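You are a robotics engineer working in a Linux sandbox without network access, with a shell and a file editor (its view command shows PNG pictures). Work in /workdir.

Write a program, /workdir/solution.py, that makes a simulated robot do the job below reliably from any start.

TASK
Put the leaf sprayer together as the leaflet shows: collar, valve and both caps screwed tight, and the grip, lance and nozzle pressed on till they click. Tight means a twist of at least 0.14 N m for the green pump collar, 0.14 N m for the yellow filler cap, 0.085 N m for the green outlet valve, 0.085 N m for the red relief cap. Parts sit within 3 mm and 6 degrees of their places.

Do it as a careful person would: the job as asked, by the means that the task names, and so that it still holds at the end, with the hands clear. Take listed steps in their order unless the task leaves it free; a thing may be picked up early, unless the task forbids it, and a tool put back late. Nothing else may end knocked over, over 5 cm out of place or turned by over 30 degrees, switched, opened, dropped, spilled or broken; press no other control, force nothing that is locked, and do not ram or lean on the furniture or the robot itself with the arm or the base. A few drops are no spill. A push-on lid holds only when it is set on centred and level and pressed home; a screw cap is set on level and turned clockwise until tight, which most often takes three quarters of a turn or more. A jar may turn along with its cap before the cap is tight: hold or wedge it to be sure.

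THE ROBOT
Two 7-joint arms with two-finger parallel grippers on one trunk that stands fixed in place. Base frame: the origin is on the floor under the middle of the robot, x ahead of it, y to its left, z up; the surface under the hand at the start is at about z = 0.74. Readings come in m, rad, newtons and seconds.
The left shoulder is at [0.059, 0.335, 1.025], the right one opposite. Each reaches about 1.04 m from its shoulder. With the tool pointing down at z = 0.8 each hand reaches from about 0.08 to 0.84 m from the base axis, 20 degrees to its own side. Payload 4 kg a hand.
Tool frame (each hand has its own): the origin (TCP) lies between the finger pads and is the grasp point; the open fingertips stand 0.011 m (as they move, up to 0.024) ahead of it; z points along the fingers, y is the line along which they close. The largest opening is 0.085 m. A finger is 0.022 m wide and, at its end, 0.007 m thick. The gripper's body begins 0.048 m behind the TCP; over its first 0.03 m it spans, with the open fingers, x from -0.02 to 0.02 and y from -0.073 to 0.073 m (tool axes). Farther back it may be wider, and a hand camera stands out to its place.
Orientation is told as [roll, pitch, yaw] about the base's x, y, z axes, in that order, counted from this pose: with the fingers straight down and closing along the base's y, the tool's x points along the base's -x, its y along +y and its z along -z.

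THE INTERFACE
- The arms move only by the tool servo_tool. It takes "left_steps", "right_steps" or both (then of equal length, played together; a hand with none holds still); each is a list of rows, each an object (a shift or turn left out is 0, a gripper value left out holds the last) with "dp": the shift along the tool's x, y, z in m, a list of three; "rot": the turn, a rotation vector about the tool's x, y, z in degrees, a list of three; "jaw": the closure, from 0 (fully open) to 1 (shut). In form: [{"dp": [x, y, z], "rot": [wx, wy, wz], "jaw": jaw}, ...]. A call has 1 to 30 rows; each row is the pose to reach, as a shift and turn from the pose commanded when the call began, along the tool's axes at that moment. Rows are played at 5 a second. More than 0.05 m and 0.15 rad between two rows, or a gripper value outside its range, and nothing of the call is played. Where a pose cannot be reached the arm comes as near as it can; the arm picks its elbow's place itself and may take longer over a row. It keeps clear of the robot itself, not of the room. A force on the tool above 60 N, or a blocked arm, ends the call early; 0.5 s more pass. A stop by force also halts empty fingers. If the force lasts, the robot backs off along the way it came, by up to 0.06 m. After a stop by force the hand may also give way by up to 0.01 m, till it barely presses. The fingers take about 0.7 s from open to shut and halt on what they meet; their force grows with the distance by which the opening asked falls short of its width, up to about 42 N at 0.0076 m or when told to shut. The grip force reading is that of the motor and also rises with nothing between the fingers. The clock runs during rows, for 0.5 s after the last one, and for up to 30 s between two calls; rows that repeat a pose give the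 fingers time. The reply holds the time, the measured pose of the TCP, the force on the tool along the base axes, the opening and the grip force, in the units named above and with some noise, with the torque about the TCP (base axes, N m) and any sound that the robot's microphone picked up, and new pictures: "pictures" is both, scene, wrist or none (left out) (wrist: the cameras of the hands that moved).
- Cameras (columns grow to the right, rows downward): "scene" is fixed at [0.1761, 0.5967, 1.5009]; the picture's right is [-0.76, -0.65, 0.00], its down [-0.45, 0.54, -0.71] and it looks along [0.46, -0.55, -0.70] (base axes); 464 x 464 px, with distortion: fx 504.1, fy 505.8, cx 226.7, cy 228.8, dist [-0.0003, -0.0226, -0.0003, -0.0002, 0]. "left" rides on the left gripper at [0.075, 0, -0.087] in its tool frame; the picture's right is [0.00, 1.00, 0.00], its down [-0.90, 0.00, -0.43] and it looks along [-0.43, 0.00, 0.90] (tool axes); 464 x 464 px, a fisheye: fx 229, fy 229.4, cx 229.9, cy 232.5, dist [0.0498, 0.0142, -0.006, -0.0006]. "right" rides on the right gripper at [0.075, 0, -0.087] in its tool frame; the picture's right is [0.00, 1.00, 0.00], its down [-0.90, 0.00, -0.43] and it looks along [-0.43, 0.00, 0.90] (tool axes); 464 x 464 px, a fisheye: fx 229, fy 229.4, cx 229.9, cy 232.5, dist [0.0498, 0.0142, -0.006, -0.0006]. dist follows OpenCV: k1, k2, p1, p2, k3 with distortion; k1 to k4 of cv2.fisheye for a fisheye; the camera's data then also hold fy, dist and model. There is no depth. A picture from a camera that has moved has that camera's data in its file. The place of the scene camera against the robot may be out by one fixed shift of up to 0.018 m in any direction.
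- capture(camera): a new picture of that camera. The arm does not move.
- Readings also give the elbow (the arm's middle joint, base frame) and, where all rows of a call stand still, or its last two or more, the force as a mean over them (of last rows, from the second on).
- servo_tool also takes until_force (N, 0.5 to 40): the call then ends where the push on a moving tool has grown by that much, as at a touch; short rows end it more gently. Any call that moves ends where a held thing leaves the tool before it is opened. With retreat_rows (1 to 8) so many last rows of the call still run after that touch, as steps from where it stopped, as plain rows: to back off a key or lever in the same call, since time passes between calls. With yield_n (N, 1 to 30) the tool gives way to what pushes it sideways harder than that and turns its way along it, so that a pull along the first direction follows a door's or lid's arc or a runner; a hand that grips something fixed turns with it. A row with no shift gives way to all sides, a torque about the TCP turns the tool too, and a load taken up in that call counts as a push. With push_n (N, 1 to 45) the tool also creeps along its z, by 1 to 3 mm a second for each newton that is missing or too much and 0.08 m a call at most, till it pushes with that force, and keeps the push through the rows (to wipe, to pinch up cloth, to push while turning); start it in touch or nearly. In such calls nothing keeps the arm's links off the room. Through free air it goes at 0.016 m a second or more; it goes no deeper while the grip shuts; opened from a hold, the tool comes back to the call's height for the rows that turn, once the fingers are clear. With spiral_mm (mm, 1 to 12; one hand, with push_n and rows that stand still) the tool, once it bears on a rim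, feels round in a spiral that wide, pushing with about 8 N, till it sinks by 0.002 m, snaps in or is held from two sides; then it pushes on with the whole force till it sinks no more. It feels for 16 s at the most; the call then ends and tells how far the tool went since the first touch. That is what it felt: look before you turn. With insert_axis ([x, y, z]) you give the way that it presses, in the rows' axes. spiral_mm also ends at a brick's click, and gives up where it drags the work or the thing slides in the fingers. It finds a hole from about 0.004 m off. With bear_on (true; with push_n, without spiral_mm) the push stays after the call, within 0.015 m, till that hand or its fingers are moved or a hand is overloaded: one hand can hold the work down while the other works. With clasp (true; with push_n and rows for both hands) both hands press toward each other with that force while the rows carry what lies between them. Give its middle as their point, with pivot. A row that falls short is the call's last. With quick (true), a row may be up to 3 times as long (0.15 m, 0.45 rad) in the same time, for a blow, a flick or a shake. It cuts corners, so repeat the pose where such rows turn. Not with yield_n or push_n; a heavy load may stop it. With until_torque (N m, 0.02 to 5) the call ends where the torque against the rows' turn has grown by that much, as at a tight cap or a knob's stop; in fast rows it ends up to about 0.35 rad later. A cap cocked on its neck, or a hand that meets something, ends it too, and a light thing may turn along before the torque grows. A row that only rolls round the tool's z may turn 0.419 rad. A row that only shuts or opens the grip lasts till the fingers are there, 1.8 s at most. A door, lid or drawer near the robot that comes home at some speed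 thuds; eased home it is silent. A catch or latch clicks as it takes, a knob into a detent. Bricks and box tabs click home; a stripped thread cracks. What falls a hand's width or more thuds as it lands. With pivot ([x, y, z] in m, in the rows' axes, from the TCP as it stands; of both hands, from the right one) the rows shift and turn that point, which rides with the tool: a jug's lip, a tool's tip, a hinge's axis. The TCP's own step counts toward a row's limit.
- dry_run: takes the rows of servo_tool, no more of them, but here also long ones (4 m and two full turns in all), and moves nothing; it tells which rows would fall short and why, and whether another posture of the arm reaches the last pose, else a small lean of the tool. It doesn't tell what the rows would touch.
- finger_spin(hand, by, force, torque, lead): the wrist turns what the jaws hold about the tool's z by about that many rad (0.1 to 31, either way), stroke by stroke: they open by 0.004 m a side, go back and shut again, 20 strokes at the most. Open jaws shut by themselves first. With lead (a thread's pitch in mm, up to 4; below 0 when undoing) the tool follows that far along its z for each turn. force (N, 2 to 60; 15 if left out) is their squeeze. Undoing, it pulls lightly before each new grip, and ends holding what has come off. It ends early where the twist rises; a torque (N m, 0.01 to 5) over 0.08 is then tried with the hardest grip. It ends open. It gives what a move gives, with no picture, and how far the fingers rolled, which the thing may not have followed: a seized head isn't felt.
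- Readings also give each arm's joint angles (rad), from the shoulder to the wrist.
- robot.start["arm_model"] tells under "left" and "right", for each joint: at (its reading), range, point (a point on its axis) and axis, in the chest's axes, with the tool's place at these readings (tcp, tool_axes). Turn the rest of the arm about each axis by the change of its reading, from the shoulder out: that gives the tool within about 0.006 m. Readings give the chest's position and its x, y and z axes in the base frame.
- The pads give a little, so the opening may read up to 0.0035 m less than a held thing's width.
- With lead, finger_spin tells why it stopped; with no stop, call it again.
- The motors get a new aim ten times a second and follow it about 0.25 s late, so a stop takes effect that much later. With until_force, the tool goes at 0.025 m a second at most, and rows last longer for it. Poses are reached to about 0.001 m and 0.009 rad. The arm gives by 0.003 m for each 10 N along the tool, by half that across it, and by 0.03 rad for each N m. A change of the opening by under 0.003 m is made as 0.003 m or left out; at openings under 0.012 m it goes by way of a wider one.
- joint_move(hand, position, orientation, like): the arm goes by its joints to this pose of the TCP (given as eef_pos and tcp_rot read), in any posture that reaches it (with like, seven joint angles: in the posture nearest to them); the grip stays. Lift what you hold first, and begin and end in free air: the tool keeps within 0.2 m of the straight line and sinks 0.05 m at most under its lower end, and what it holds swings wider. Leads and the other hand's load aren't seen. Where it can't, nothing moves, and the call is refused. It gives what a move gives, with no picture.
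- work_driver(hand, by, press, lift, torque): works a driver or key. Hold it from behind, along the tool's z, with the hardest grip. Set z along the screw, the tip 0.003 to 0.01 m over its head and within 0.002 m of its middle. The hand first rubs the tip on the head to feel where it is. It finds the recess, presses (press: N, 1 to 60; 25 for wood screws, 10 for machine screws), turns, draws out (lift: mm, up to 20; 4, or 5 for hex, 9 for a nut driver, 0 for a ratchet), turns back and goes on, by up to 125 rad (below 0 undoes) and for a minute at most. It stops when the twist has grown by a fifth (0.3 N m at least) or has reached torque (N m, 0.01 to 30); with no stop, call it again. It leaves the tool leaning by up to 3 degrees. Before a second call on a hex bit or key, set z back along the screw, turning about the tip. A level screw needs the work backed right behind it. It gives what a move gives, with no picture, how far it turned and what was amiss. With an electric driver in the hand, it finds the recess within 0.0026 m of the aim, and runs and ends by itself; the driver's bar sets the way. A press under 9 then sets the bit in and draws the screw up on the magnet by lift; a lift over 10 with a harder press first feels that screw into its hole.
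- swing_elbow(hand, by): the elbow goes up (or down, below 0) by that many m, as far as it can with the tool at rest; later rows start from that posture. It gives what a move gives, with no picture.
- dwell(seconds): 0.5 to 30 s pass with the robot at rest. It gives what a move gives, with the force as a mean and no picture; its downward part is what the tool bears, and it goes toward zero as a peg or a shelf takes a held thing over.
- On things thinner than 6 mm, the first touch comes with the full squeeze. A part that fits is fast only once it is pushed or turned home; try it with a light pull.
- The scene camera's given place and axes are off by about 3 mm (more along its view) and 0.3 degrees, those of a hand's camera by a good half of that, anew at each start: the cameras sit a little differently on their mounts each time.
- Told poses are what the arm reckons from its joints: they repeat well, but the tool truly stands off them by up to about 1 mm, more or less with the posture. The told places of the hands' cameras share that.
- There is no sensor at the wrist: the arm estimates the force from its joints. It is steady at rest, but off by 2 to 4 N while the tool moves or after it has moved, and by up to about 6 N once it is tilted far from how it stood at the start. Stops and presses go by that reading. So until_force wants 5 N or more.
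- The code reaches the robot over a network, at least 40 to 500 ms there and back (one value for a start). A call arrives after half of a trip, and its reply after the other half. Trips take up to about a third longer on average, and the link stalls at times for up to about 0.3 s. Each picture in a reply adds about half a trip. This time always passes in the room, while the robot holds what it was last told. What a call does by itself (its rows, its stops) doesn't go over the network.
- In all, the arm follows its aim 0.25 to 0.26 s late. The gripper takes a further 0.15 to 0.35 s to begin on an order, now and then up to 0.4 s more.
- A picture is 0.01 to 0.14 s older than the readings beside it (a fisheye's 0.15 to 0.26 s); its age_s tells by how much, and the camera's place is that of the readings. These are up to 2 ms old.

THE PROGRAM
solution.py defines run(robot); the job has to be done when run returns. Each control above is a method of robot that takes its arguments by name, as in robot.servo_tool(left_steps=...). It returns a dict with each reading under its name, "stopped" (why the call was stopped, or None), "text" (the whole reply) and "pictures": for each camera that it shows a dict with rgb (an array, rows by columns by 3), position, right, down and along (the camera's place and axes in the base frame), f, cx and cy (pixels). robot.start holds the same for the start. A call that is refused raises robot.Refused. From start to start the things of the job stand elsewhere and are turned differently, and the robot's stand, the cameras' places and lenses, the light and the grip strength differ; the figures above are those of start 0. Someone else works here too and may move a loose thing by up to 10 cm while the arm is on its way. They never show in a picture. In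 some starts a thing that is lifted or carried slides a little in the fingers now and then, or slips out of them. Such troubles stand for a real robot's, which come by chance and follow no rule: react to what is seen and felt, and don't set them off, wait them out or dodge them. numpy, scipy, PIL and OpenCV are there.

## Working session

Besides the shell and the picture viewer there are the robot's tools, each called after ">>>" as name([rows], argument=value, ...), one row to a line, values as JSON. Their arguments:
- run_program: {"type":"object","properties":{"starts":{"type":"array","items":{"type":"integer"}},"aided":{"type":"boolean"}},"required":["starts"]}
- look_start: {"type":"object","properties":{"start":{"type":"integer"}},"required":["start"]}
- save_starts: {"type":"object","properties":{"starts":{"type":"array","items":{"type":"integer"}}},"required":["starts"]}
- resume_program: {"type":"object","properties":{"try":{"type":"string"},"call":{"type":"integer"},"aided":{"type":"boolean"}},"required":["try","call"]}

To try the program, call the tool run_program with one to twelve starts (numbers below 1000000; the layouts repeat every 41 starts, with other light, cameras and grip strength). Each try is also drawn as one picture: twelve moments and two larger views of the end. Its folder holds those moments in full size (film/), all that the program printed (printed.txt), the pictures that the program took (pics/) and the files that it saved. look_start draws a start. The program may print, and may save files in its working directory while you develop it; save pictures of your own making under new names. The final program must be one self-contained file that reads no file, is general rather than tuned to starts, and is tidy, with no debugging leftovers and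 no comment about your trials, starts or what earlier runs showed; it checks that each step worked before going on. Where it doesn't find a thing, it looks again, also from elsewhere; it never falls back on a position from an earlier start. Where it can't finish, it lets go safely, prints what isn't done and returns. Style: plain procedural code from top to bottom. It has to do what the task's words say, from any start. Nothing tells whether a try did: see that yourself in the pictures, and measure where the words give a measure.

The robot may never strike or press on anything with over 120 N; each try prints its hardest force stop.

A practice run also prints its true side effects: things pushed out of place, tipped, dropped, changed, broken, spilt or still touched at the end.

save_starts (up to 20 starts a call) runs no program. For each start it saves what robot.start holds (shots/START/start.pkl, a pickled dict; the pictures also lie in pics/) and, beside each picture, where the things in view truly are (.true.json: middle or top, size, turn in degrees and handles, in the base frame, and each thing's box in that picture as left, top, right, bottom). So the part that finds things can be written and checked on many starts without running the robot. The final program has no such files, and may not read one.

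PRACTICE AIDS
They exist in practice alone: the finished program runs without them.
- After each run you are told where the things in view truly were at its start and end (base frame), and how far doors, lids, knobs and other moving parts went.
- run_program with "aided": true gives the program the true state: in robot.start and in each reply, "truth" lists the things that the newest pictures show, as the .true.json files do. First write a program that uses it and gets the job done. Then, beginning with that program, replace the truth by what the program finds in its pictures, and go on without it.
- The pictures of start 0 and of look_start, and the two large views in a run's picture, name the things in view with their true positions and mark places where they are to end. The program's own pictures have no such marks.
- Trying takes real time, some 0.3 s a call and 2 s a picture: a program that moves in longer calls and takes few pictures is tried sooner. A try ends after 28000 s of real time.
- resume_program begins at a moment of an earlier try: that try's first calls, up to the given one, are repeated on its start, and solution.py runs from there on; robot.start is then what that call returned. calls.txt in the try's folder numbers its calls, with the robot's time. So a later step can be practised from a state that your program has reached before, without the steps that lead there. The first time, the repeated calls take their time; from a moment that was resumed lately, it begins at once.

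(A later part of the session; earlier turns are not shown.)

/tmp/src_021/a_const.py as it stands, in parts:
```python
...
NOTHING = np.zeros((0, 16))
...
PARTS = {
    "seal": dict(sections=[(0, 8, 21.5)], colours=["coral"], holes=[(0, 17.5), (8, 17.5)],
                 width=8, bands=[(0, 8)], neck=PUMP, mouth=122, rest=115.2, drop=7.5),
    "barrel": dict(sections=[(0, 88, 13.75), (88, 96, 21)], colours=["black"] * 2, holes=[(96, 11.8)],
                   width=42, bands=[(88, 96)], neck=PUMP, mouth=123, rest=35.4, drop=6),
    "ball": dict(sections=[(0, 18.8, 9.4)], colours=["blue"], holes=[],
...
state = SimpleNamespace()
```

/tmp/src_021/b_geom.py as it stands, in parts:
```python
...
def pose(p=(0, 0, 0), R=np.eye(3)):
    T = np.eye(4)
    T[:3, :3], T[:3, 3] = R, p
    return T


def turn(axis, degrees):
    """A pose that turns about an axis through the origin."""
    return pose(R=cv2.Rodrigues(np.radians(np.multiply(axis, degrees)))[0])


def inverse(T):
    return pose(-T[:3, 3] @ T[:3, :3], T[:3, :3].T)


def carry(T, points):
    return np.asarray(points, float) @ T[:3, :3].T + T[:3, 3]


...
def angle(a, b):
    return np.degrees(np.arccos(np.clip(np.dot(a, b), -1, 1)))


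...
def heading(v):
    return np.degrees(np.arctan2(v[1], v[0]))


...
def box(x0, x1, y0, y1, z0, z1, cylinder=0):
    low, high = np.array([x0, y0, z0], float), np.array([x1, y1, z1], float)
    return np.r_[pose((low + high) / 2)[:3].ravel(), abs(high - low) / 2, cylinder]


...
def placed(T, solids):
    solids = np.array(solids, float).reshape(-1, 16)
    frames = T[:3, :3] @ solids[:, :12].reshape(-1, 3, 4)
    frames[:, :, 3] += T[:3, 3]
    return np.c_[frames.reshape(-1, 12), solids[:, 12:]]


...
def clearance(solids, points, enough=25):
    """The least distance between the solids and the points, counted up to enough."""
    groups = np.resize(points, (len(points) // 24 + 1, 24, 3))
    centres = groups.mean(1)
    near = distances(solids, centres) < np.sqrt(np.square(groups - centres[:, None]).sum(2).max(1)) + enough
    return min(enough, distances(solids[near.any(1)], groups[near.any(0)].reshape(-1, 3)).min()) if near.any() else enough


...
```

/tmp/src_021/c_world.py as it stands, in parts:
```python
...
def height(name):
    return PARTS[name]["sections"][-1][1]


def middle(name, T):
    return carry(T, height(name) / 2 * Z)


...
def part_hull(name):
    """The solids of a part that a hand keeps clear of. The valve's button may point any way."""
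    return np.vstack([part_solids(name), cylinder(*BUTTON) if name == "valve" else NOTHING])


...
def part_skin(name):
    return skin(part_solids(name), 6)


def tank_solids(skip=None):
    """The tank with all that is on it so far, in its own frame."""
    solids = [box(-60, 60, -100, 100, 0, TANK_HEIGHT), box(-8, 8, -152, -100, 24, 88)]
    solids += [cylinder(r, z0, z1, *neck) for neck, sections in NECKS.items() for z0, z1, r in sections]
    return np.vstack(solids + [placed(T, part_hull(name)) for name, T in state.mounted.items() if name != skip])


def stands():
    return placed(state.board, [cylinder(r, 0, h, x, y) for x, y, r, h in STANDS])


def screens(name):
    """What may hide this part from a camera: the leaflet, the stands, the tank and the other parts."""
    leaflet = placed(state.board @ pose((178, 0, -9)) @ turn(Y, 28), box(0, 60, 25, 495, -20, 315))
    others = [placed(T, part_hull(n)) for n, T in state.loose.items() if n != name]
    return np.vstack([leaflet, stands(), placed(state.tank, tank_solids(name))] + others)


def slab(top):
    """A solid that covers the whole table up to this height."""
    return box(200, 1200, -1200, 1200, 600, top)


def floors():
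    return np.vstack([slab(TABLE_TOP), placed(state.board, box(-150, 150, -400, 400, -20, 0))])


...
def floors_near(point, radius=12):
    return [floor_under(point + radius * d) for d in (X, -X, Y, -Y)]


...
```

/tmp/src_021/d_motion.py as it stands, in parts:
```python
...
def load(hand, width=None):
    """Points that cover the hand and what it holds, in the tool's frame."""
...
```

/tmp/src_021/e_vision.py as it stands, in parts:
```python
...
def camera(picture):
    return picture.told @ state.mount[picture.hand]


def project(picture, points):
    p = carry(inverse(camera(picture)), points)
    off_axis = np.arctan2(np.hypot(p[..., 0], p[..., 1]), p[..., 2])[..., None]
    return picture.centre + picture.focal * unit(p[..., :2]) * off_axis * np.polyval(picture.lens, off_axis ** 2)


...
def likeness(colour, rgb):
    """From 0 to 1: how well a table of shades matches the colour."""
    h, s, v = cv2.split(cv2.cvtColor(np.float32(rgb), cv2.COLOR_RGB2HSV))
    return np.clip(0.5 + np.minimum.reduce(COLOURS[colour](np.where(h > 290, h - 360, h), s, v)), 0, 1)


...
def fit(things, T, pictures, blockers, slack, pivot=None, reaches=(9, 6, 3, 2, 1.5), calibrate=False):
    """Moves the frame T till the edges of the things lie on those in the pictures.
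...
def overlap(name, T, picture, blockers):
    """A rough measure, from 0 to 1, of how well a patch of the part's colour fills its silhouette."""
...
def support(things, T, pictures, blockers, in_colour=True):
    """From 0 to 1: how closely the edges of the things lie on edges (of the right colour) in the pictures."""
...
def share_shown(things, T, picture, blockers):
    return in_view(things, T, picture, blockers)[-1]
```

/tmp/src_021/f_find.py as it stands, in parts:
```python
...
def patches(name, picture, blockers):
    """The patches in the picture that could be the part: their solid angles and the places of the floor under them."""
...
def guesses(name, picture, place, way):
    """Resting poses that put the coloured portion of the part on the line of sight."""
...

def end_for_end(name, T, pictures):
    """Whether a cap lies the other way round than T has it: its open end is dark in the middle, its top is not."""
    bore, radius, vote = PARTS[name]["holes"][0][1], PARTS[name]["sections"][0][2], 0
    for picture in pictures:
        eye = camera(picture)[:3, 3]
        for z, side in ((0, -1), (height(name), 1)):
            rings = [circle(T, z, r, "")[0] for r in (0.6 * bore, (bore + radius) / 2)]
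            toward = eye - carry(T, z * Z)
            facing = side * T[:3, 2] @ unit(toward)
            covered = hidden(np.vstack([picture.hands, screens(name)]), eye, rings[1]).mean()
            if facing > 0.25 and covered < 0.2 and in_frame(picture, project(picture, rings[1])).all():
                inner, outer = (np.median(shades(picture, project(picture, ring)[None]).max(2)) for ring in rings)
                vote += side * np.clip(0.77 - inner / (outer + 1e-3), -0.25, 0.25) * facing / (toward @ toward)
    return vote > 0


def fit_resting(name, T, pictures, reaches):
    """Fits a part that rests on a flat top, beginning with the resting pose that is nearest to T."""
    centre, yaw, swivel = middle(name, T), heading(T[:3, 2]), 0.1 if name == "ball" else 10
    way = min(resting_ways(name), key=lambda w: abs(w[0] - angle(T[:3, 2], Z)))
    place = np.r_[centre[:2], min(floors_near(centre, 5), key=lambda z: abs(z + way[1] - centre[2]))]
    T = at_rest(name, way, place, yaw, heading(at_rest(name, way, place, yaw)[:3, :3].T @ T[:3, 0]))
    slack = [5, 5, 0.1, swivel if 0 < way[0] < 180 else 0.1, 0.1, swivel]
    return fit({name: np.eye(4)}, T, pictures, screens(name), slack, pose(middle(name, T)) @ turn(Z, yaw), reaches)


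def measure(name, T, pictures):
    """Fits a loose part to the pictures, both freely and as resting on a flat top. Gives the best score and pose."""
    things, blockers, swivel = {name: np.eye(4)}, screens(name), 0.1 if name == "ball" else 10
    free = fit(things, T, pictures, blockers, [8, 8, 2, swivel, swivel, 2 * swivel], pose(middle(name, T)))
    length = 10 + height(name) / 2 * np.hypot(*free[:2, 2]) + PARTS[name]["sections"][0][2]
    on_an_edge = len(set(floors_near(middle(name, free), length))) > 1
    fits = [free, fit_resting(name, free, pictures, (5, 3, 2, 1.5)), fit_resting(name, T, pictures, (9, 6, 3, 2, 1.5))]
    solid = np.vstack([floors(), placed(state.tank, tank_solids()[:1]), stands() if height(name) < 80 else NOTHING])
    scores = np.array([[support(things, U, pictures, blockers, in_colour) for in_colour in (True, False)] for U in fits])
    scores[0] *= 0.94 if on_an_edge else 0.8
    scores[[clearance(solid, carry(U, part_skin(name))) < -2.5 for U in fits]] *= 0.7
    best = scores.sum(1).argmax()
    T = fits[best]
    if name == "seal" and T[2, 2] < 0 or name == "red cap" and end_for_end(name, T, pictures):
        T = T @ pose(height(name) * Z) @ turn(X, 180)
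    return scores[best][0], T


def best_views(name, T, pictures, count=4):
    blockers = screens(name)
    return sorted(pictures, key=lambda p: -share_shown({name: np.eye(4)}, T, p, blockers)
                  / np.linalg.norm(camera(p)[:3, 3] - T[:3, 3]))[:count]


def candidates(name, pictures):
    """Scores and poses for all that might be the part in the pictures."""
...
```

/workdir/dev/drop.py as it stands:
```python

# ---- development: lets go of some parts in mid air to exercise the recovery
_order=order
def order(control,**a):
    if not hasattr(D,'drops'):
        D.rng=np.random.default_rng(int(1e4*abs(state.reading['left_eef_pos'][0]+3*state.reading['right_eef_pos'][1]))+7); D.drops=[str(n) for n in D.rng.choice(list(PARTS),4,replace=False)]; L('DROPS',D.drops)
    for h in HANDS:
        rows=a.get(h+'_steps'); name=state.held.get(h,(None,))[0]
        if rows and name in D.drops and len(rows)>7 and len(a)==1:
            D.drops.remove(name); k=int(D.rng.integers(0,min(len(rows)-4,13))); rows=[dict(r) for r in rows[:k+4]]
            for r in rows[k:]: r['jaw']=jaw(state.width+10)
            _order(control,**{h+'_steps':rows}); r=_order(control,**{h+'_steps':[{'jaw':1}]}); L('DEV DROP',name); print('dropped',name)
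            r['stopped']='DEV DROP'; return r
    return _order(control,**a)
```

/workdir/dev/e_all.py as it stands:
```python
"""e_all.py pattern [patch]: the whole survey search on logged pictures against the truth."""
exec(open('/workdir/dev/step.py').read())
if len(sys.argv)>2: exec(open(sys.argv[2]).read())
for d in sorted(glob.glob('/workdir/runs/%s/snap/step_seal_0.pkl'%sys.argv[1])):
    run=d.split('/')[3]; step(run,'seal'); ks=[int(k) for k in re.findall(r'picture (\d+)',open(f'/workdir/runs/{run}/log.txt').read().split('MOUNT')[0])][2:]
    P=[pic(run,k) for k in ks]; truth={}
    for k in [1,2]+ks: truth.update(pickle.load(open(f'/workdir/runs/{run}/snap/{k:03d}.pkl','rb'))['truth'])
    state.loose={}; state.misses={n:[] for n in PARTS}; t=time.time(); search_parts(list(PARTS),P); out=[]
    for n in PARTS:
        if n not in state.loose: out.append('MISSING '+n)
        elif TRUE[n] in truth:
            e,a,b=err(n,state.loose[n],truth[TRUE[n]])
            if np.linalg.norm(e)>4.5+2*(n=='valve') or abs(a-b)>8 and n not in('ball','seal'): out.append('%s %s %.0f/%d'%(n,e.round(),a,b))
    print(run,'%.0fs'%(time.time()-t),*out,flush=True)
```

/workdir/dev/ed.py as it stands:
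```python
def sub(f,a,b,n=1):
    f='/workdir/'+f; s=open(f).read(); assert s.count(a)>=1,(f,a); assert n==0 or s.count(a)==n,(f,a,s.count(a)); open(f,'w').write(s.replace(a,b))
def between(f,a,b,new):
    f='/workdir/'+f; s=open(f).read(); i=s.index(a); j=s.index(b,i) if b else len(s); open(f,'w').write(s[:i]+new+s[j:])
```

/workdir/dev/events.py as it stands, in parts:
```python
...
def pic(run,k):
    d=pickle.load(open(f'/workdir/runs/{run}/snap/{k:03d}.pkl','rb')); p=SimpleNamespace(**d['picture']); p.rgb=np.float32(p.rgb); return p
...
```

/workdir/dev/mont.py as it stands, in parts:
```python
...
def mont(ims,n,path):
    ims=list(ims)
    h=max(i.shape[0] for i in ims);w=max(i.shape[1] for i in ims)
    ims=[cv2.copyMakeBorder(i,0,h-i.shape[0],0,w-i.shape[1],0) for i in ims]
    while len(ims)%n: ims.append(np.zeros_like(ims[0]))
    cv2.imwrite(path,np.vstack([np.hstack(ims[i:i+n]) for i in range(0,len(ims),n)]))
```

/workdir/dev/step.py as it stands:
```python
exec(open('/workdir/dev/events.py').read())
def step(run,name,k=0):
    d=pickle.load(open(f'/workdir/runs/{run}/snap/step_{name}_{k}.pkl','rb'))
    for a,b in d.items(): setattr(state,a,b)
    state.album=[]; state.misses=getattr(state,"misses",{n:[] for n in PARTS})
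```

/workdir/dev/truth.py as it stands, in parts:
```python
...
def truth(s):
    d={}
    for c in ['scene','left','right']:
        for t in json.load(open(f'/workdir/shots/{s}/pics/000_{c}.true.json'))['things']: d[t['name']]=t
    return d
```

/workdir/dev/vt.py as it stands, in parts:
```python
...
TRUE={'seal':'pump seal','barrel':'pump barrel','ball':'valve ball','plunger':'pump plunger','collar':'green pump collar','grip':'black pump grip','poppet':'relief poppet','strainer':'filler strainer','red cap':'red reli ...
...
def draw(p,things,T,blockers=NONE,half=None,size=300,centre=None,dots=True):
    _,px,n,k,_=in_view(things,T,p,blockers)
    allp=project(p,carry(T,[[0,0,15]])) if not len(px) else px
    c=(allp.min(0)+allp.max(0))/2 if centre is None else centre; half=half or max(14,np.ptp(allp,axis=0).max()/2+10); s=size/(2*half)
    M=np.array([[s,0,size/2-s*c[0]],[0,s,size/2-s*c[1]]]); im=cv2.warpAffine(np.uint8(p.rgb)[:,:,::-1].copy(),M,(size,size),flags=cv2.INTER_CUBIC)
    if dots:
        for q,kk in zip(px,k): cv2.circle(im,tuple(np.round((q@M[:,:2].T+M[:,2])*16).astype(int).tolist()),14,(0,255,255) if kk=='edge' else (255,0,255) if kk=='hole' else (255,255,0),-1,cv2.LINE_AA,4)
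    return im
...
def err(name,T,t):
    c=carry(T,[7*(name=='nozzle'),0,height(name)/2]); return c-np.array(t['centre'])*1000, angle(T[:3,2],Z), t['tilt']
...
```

```bash
cd /workdir && cat > /tmp/q.py <<'EOF'
exec(open('/workdir/dev/step.py').read())
run='019_start19'
step(run,'seal'); ks=[int(k) for k in re.findall(r'picture (\d+)',open(f'/workdir/runs/{run}/log.txt').read().split('MOUNT')[0])][2:]
P=[pic(run,k) for k in ks]; truth={}
for k in [1,2]+ks: truth.update(pickle.load(open(f'/workdir/runs/{run}/snap/{k:03d}.pkl','rb'))['truth'])
state.loose={}; ims=[]
for n in ('poppet','lance'):
    for s,T in sorted(candidates(n,P),key=lambda c:-c[0])[:6]:
        e,a,b=err(n,T,truth[TRUE[n]]); print(n,'%.2f'%s,e,'%.0f'%a,b)
    t=truth[TRUE[n]]; T=pose(np.array(t['centre'])*1000-height(n)/2*Z)
    for p in best_views(n,T,P,2):
        c=project(p,middle(n,T)); ims.append(draw(p,{n:np.eye(4)},T,NOTHING,size=300,half=45,centre=c))
        l=likeness('brass',p.rgb/state.white[p.hand]); x,y=int(c[0]),int(c[1]); m=np.pad(l,50)[y+5:y+95,x+5:x+95]
        ims.append(cv2.cvtColor(cv2.resize(np.uint8(255*m),(300,300),interpolation=cv2.INTER_NEAREST),cv2.COLOR_GRAY2BGR))
        h=cv2.cvtColor(np.float32(p.rgb/state.white[p.hand]),cv2.COLOR_RGB2HSV); print(np.round(h[y-4:y+5:4,x-3:x+4:3].reshape(-1,3)*[1,100,100]).astype(int).tolist())
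mont(ims,4,'/tmp/m.png')
EOF
python /tmp/q.py
```

```text
poppet 0.61 [334.3  15.  -13.5] 90 0
poppet 0.59 [-0.5 -1.  -0.4] 0 0
poppet 0.59 [-0.5 -1.  -0.4] 0 0
poppet 0.49 [221.9  71.9  -0.4] 0 0
poppet 0.47 [ 246.6 -630.4   -0.4] 180 0
poppet 0.46 [ 0.5 -1.7 10.8] 174 0
[[51, 52, 103], [49, 55, 104], [49, 58, 101], [49, 56, 104], [48, 59, 104], [47, 63, 103], [50, 57, 104], [48, 61, 104], [47, 60, 104]]
[[29, 66, 59], [40, 84, 69], [53, 68, 104], [32, 90, 48], [36, 99, 55], [47, 70, 100], [30, 76, 38], [30, 66, 56], [34, 86, 57]]
lance 0.56 [0.1 2.  0.1] 180 0
lance 0.55 [-1.1 -1.1  0.1] 0 0
lance 0.54 [-1.1 -1.   0.1] 0 0
lance 0.53 [-1.1 -1.   0.1] 0 0
lance 0.31 [-214.3  -57.     0.1] 0 0
lance 0.31 [-214.3  -57.     0.1] 0 0
[[32, 90, 42], [30, 83, 52], [33, 86, 51], [32, 82, 43], [29, 81, 51], [29, 82, 51], [31, 83, 48], [34, 81, 51], [33, 83, 54]]
[]
```

View /tmp/m.png

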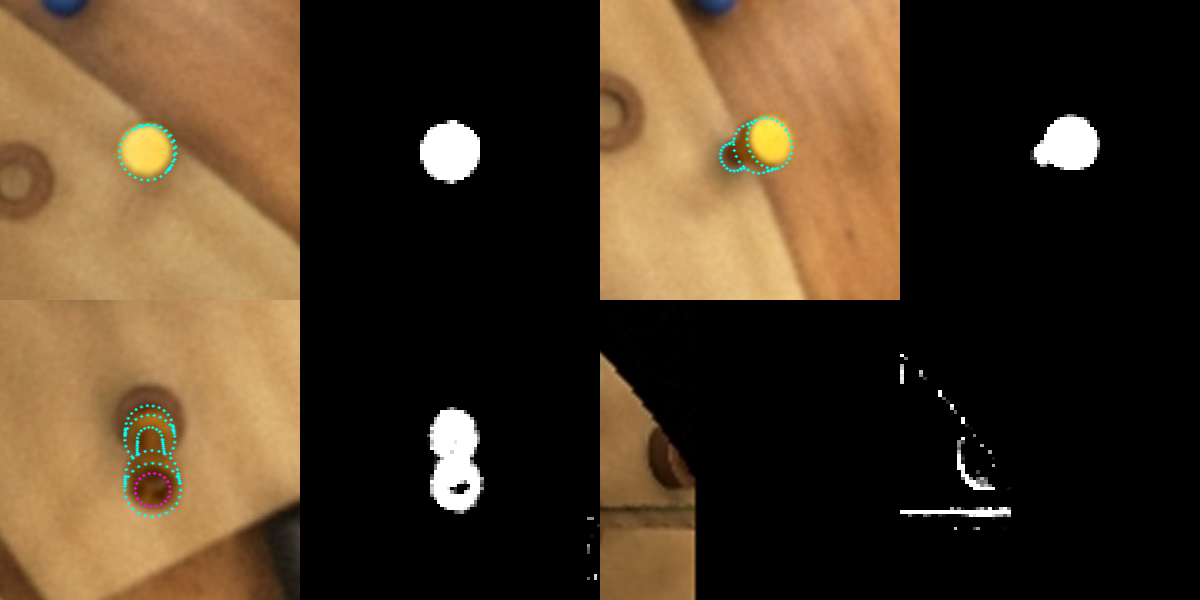

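```bash
cd /workdir && cat > /tmp/q.py <<'EOF'
exec(open('/workdir/dev/step.py').read())
run='019_start19'
step(run,'seal'); ks=[int(k) for k in re.findall(r'picture (\d+)',open(f'/workdir/runs/{run}/log.txt').read().split('MOUNT')[0])][2:]
P=[pic(run,k) for k in ks]; truth={}
state.loose={}; ims=[]
n='poppet'
C=sorted(candidates(n,P),key=lambda c:-c[0])
for s,T in [C[0],C[1],C[3]]:
    print(s,carry(inverse(state.board),middle(n,T)))
    for p in best_views(n,T,P,4):
        c=project(p,middle(n,T)); ims.append(draw(p,{n:np.eye(4)},T,screens(n),size=250,half=35,centre=c)); print('  %.2f %.2f share %.2f ov %.2f d %.0f'%(support({n:np.eye(4)},T,[p],screens(n)),support({n:np.eye(4)},T,[p],screens(n),False),share_shown({n:np.eye(4)},T,p,screens(n)),overlap(n,T,p,screens(n)),np.linalg.norm(camera(p)[:3,3]-T[:3,3])))
mont(ims,4,'/tmp/m.png')
EOF
python /tmp/q.py; cat /tmp/x/all19.txt | tail -6
```

```text
0.6089828612606248 [190.8 299.1   0.7]
  0.37 0.39 share 0.15 ov 0.31 d 389
  0.28 0.32 share 0.12 ov 0.00 d 330
  0.48 0.45 share 0.15 ov 0.53 d 449
  0.46 0.45 share 0.15 ov 0.40 d 452
0.5872001952182307 [-143.9  283.1   13.8]
  0.69 0.68 share 1.00 ov 0.99 d 299
  0.62 0.60 share 1.00 ov 0.85 d 350
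  0.56 0.48 share 1.00 ov 0.91 d 385
  0.26 0.55 share 1.00 ov 0.24 d 440
0.4903897520691875 [ 78.4 355.9  13.8]
  0.72 0.61 share 0.77 ov 0.91 d 309
  0.05 0.12 share 0.48 ov 0.00 d 395
  0.00 0.00 share 0.00 ov 0.00 d 427
  0.00 0.00 share 0.00 ov 0.00 d 412
019_start1 35s
019_start10 31s
019_start12 30s
019_start18 31s
019_start19 29s poppet [334.  15. -13.] 90/0 lance [0. 2. 0.] 180/0
019_start22 32s
```

View /tmp/m.png

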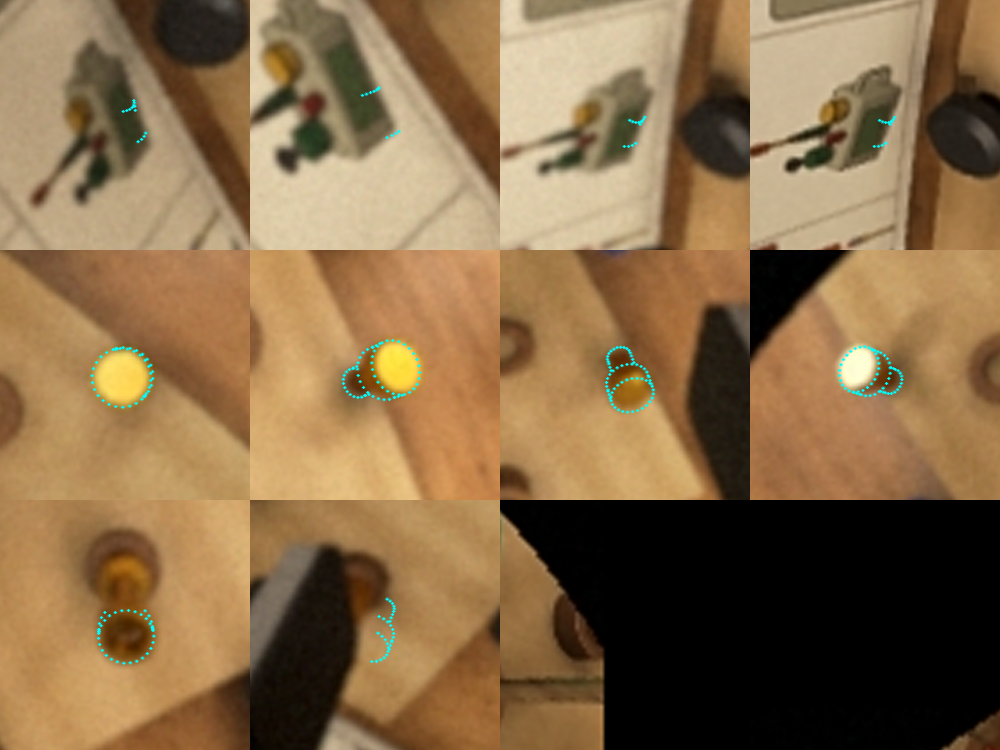

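```bash
cd /workdir && cat > /tmp/e1.py <<'EOF'
exec(open('/workdir/dev/ed.py').read())
between('src/c_world.py','def screens(name):','def slab(top):','''def leaflet():
    return placed(state.board @ pose((178, 0, -9)) @ turn(Y, 28), box(0, 60, 25, 495, -20, 315))


def screens(name):
    """What may hide this part from a camera: the leaflet, the stands, the tank and the other parts."""
    others = [placed(T, part_hull(n)) for n, T in state.loose.items() if n != name]
    return np.vstack([leaflet(), stands(), placed(state.tank, tank_solids(name))] + others)


''')
f='src/f_find.py'
sub(f,'''def measure(name, T, pictures):''','''def plausibility(name, T, pictures):
    """Up to 1. It is less for a part that would be sunk in something, mostly hidden, or tall and standing on its head."""
    tall, blockers = height(name) > 80, screens(name)
    solids = np.vstack([floors(), leaflet(), placed(state.tank, tank_solids()[:1]), NOTHING if tall else stands()])
    sunk, on_its_head = clearance(solids, carry(T, part_skin(name))) < -2.5, tall and T[2, 2] < -0.9
    shown = max(share_shown({name: np.eye(4)}, T, picture, blockers) for picture in pictures)
    return (1 - 0.3 * sunk) * (1 - 0.2 * on_its_head) * min(0.5 + shown, 1)


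def measure(name, T, pictures):''')
sub(f,'''    solid = np.vstack([floors(), placed(state.tank, tank_solids()[:1]), stands() if height(name) < 80 else NOTHING])
''','')
sub(f,'''    scores[[clearance(solid, carry(U, part_skin(name))) < -2.5 for U in fits]] *= 0.7
''','''    scores *= [[plausibility(name, U, pictures)] for U in fits]
''')
EOF
python /tmp/e1.py; kill 7606; (OMP_NUM_THREADS=1 OPENBLAS_NUM_THREADS=1 python dev/e_all.py '019_*' > /tmp/x/all19.txt 2>&1 &  OMP_NUM_THREADS=1 OPENBLAS_NUM_THREADS=1 python dev/e_all.py '020_*' > /tmp/x/all20.txt 2>&1; wait); cat /tmp/x/all19.txt /tmp/x/all20.txt
```

```text
019_start0 32s
019_start1 36s
019_start10 38s
019_start12 42s
019_start18 48s
019_start19 43s
019_start22 44s
019_start29 44s
019_start33 36s
019_start6 40s
019_start7 45s
019_start9 44s
020_start13 33s
020_start15 45s
020_start17 41s
020_start2 50s
020_start20 55s
020_start26 45s
020_start3 49s
020_start32 40s
020_start34 33s MISSING barrel
020_start36 48s
020_start5 40s
020_start8 39s
```

```bash
cd /workdir && cat > /tmp/q.py <<'EOF'
exec(open('/workdir/dev/step.py').read())
run='020_start34'
step(run,'seal'); ks=[int(k) for k in re.findall(r'picture (\d+)',open(f'/workdir/runs/{run}/log.txt').read().split('MOUNT')[0])][2:]
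P=[pic(run,k) for k in ks]; truth={}
for k in [1,2]+ks: truth.update(pickle.load(open(f'/workdir/runs/{run}/snap/{k:03d}.pkl','rb'))['truth'])
n='barrel'; print(n in state.loose); state.loose={}; ims=[]
C=sorted(candidates(n,P),key=lambda c:-c[0])
for s,T in C[:5]: print('%.2f'%s,err(n,T,truth[TRUE[n]]),plausibility(n,T,P))
T=pose(np.array(truth[TRUE[n]]['centre'])*1000-48*Z)
for p in best_views(n,T,P,4):
    c=project(p,middle(n,T)); ims.append(draw(p,{n:np.eye(4)},T,screens(n),size=250,half=55,centre=c)); print('  %.2f %.2f share %.2f ov %.2f d %.0f'%(support({n:np.eye(4)},T,[p],screens(n)),support({n:np.eye(4)},T,[p],screens(n),False),share_shown({n:np.eye(4)},T,p,screens(n)),overlap(n,T,p,screens(n)),np.linalg.norm(camera(p)[:3,3]-T[:3,3])))
mont(ims,4,'/tmp/m.png')
EOF
python /tmp/q.py
```

```text
False
0.29 (array([0.6, 3.9, 0.2]), np.float64(86.17995433755978), 85) 1.0
0.28 (array([0.4, 3.9, 0.2]), np.float64(86.08440083048106), 85) 1.0
0.27 (array([-112.6, -149.6,   53.3]), np.float64(173.34543117265434), 85) 0.8
0.26 (array([ 2.1, -4.8,  0.2]), np.float64(86.29057950992875), 85) 1.0
0.17 (array([-108.9, -149.5,   38.6]), np.float64(0.006126353803774939), 85) 1.0
  0.12 0.15 share 1.00 ov 0.16 d 346
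  0.05 0.10 share 1.00 ov -0.03 d 390
  0.08 0.07 share 0.02 ov 0.00 d 454
  0.00 0.00 share 0.00 ov 0.00 d 527
```

View /tmp/m.png

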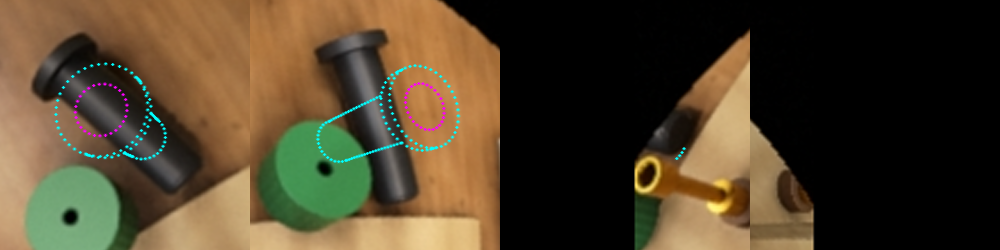

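```bash
cd /workdir && cat >> /tmp/q.py <<'EOF'
ims=[]; T=C[0][1]
U=fit({n:np.eye(4)},T@pose(96*Z)@turn(X,180),best_views(n,T,P,2),screens(n),[8,8,1,5,5,10],pose(middle(n,T)))
print(measure(n,U,best_views(n,T,P))[0])
for p in best_views(n,T,P,2):
    c=project(p,middle(n,T)); ims.append(draw(p,{n:np.eye(4)},T,screens(n),size=250,half=55,centre=c))
    l=likeness('black',p.rgb/state.white[p.hand]); x,y=int(c[0]),int(c[1]); m=np.pad(l,55)[y:y+110,x:x+110]
    ims.append(cv2.cvtColor(cv2.resize(np.uint8(255*m),(250,250),interpolation=cv2.INTER_NEAREST),cv2.COLOR_GRAY2BGR))
    for far,place,way in patches(n,p,screens(n)):
        if np.linalg.norm(place-middle(n,T))<60: print(place,[ (int(heading(G[:3,2])),int(angle(G[:3,2],Z)),round(float(overlap(n,G,p,screens(n))),2)) for G in guesses(n,p,place,way) if overlap(n,G,p,screens(n))>.15])
print(heading(T[:3,2]))
mont(ims,4,'/tmp/m.png')
EOF
python /tmp/q.py | tail -6
```

```text
  0.08 0.07 share 0.02 ov 0.00 d 454
  0.00 0.00 share 0.00 ov 0.00 d 527
0.5841941326494774
[677. 405. 740.] [(0, 0, 0.17), (90, 86, 0.22), (119, 86, 0.17), (-90, 86, 0.22), (-59, 86, 0.18), (0, 180, 0.19)]
[679.9 412.1 740. ] [(90, 86, 0.29), (119, 86, 0.34), (-90, 86, 0.4), (-59, 86, 0.21)]
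-75.71337270942809
```

View /tmp/m.png

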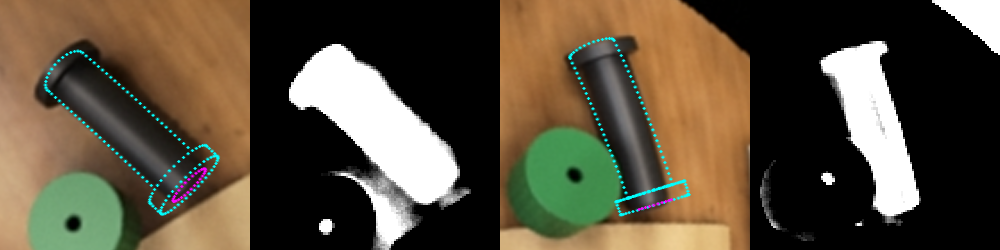

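```bash
cd /workdir && cat > /tmp/e1.py <<'EOF'
exec(open('/workdir/dev/ed.py').read())
f='src/f_find.py'
sub(f,'''def end_for_end(name, T, pictures):''','''def flipped(name, T):
    return T @ pose(height(name) * Z) @ turn(X, 180)


def end_for_end(name, T, pictures):''')
between(f,'def measure(name, T, pictures):','def best_views','''def measure(name, T, pictures):
    """Fits a loose part to the pictures: freely, as resting on a flat top, and end for end. Gives the best score and pose."""
    things, blockers, swivel = {name: np.eye(4)}, screens(name), 0.1 if name == "ball" else 10
    free = fit(things, T, pictures, blockers, [8, 8, 2, swivel, swivel, 2 * swivel], pose(middle(name, T)))
    length = 10 + height(name) / 2 * np.hypot(*free[:2, 2]) + PARTS[name]["sections"][0][2]
    on_an_edge = len(set(floors_near(middle(name, free), length))) > 1
    fits = [(0.94 if on_an_edge else 0.8, free), (1, fit_resting(name, free, pictures, (5, 3, 2, 1.5))),
            (1, fit_resting(name, T, pictures))]
    if name not in ("ball", "seal"):
        fits.append((0.92, fit_resting(name, flipped(name, free), pictures)))
    scores = np.array([[support(things, U, pictures, blockers, in_colour) for in_colour in (True, False)] for _, U in fits])
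    scores *= [[weight * plausibility(name, U, pictures)] for weight, U in fits]
    best = scores.sum(1).argmax()
    T = fits[best][1]
    if name == "seal" and T[2, 2] < 0 or name == "red cap" and end_for_end(name, T, pictures):
        T = flipped(name, T)
    return scores[best][0], T


''')
sub(f,'def fit_resting(name, T, pictures, reaches):','def fit_resting(name, T, pictures, reaches=(9, 6, 3, 2, 1.5)):')
EOF
python /tmp/e1.py; cat dev/e_close.py; export OMP_NUM_THREADS=1 OPENBLAS_NUM_THREADS=1; (python dev/e_close.py '020_*' > /tmp/x/c20.txt 2>&1 & python dev/e_close.py '019_*' > /tmp/x/c19.txt 2>&1; wait); tail -25 /tmp/x/c20.txt /tmp/x/c19.txt | cut -c1-180
```

```text
exec(open('/workdir/dev/events.py').read())
if len(sys.argv)>2: exec(open(sys.argv[2]).read())
rows=[]
for p in events(sys.argv[1],['look_closely']):
    n=p.step; t=p.truth.get(TRUE[n])
    if not t: continue
    e0,tl0,tt=err(n,state.loose[n],t)
    if np.linalg.norm(e0)>25: continue
    ok=look_closely(n,p); e,tl,tt=err(n,state.loose[n],t)
    if n=='ball': tl=tt=0
    s=support({n:np.eye(4)},state.loose[n],[p],screens(n))
    size=np.linalg.norm(e)-2.3*(n=='valve')
    rows.append((size,abs(tl-tt),ok,s))
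    if not ok or size>2.4 or abs(tl-tt)>3.5: print(p.run,p.k,n,ok,'sup %.2f'%s,e,'tilt %.0f/%d'%(tl,tt),'from',e0,'%.0f'%tl0)
r=np.array(rows,float); print(len(r),'err',np.percentile(r[:,0],[50,80,90,97]).round(2).tolist(),'tilt',np.percentile(r[:,1],[90,97]).round(1).tolist(),'fails',(r[:,2]==0).sum())tail: option used in invalid context -- 2
```

```bash
cd /workdir && cat /tmp/x/c20.txt /tmp/x/c19.txt | cut -c1-160
```

```text
start13 51 grip False sup 0.26 [-0.7  4.   0.9] tilt 53/3 from [-0.7  4.   0.9] 53
start13 59 strainer True sup 0.64 [ 1.  -0.1 -1.2] tilt 87/83 from [ 0.9 -0.5 -0.1] 86
start13 61 strainer False sup 0.16 [  7.7 -13.9   2.6] tilt 90/83 from [  7.7 -13.9   2.6] 90
start2 111 dip tube True sup 0.83 [-0.7  2.6 -0.1] tilt 87/87 from [-0.3  3.2 -0.1] 87
start26 31 collar True sup 0.86 [ 0.4  2.7 -0. ] tilt 0/0 from [0.9 1.  0.1] 0
start26 57 strainer True sup 0.65 [-2.3  1.4 -0.1] tilt 83/83 from [-3.3  5.1  3.1] 90
start26 58 strainer True sup 0.85 [-2.4  1.  -0.1] tilt 83/83 from [-2.3  1.4 -0.1] 83
start26 86 yellow cap True sup 0.84 [-0.1  1.6 -2. ] tilt 14/14 from [-0.4  1.3 -1.9] 12
start3 56 poppet True sup 0.65 [ 0.1  1.4 -2. ] tilt 2/0 from [ 0.1  1.3 -0.4] 0
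start3 149 nozzle True sup 0.67 [-1.9 -2.4 -0.1] tilt 90/90 from [-1.3 -1.1  0.3] 90
start3 151 nozzle True sup 0.63 [-2.7 -4.1 -0.3] tilt 90/90 from [-1.9 -2.4 -0.1] 90
start34 30 barrel True sup 0.49 [-1.8  1.7 -1.4] tilt 86/85 from [ 1.2 -0.7  0.1] 86
193 err [1.0, 1.53, 1.91, 2.75] tilt [0.4, 2.2] fails 2
start1 119 dip tube True sup 0.81 [-22.7  -6.3   1.3] tilt 25/0 from [-21.9  -6.2   0.1] 24
start10 20 barrel True sup 0.44 [-1.1  3.  -1.2] tilt 86/85 from [-1.6  1.7  0.1] 86
start10 51 grip True sup 0.76 [0.1 2.5 0.1] tilt 0/0 from [-0.8  2.6  0.1] 0
start10 53 poppet True sup 0.70 [ 0.1  2.6 -0.4] tilt 0/0 from [-1.1  2.5 -0.4] 0
start10 150 lance True sup 0.86 [-0.3  2.5  0.1] tilt 0/0 from [-1.1  2.7  0.1] 0
start12 59 grip True sup 0.77 [-1.4 -1.3 -1.1] tilt 100/90 from [-0.9 -0.4  7.4] 90
start12 60 grip True sup 0.68 [-0.7  0.1 -0.8] tilt 97/90 from [-1.4 -1.3 -1.1] 100
start12 139 dip tube True sup 0.82 [-1.6 -2.5  0.3] tilt 87/87 from [ 0.5 -1.   0.3] 87
start12 142 valve True sup 0.76 [-1.5  1.7  1.6] tilt 90/94 from [-0.   2.1  1.1] 95
start19 21 barrel True sup 0.52 [-0.4 -0.7 -2.7] tilt 85/85 from [-1.3 -1.5 -1.3] 86
start29 116 valve True sup 0.62 [-4.7  2.5  3.2] tilt 99/105 from [-5.9  2.1  4.7] 95
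start29 118 valve False sup 0.23 [-13.3   8.4   3.7] tilt 95/110 from [-13.3   8.4   3.7] 95
start33 60 poppet True sup 0.71 [-1.1 -2.8 -0.4] tilt 180/0 from [ 1.   0.9 -0.4] 0
start9 62 red cap True sup 0.62 [-1.4 -0.3 -1. ] tilt 94/90 from [-1.  -0.7 -0.2] 90
203 err [1.01, 1.57, 1.96, 2.8] tilt [1.3, 3.9] fails 1
```

```bash
cd /workdir && cat > /tmp/e1.py <<'EOF'
exec(open('/workdir/dev/ed.py').read())
f='src/f_find.py'
sub(f,'''    if name not in ("ball", "seal"):
        fits.append''','''    if name not in ("ball", "seal") and abs(free[2, 2]) < 0.5:
        fits.append''')
sub(f,'"""Fits a loose part to the pictures: freely, as resting on a flat top, and end for end. Gives the best score and pose."""','"""Fits a loose part freely and as resting on a flat top, a lying one also end for end. Gives the best score and pose."""')
EOF
python /tmp/e1.py; export OMP_NUM_THREADS=1 OPENBLAS_NUM_THREADS=1; (timeout 570 python dev/e_all.py '019_*' > /tmp/x/all19.txt 2>&1 &  timeout 570 python dev/e_all.py '020_*' > /tmp/x/all20.txt 2>&1; wait); cat /tmp/x/all19.txt /tmp/x/all20.txt | tr '\n' ';'
```

```text
019_start0 48s;019_start1 50s;019_start10 45s;019_start12 43s;019_start18 45s;019_start19 43s;019_start22 45s;019_start29 54s;019_start33 44s;019_start6 50s;019_start7 49s;019_start9 49s;020_start13 49s;020_start15 61s;020_start17 45s;020_start2 49s;020_start20 52s;020_start26 47s;020_start3 54s;020_start32 52s;020_start34 44s;020_start36 55s;020_start5 45s;
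```

```bash
cd /workdir && cat src/[a-z]_*.py dev/log.py dev/drop.py > solution.py && python -c "import solution" && rm -rf /tmp/src_021 && cp -r src /tmp/src_021; df -h /workdir | tail -1; du -sh runs
```

```text
/dev/vda        252G  6.3G   75G   8% /
4.7G	runs
```

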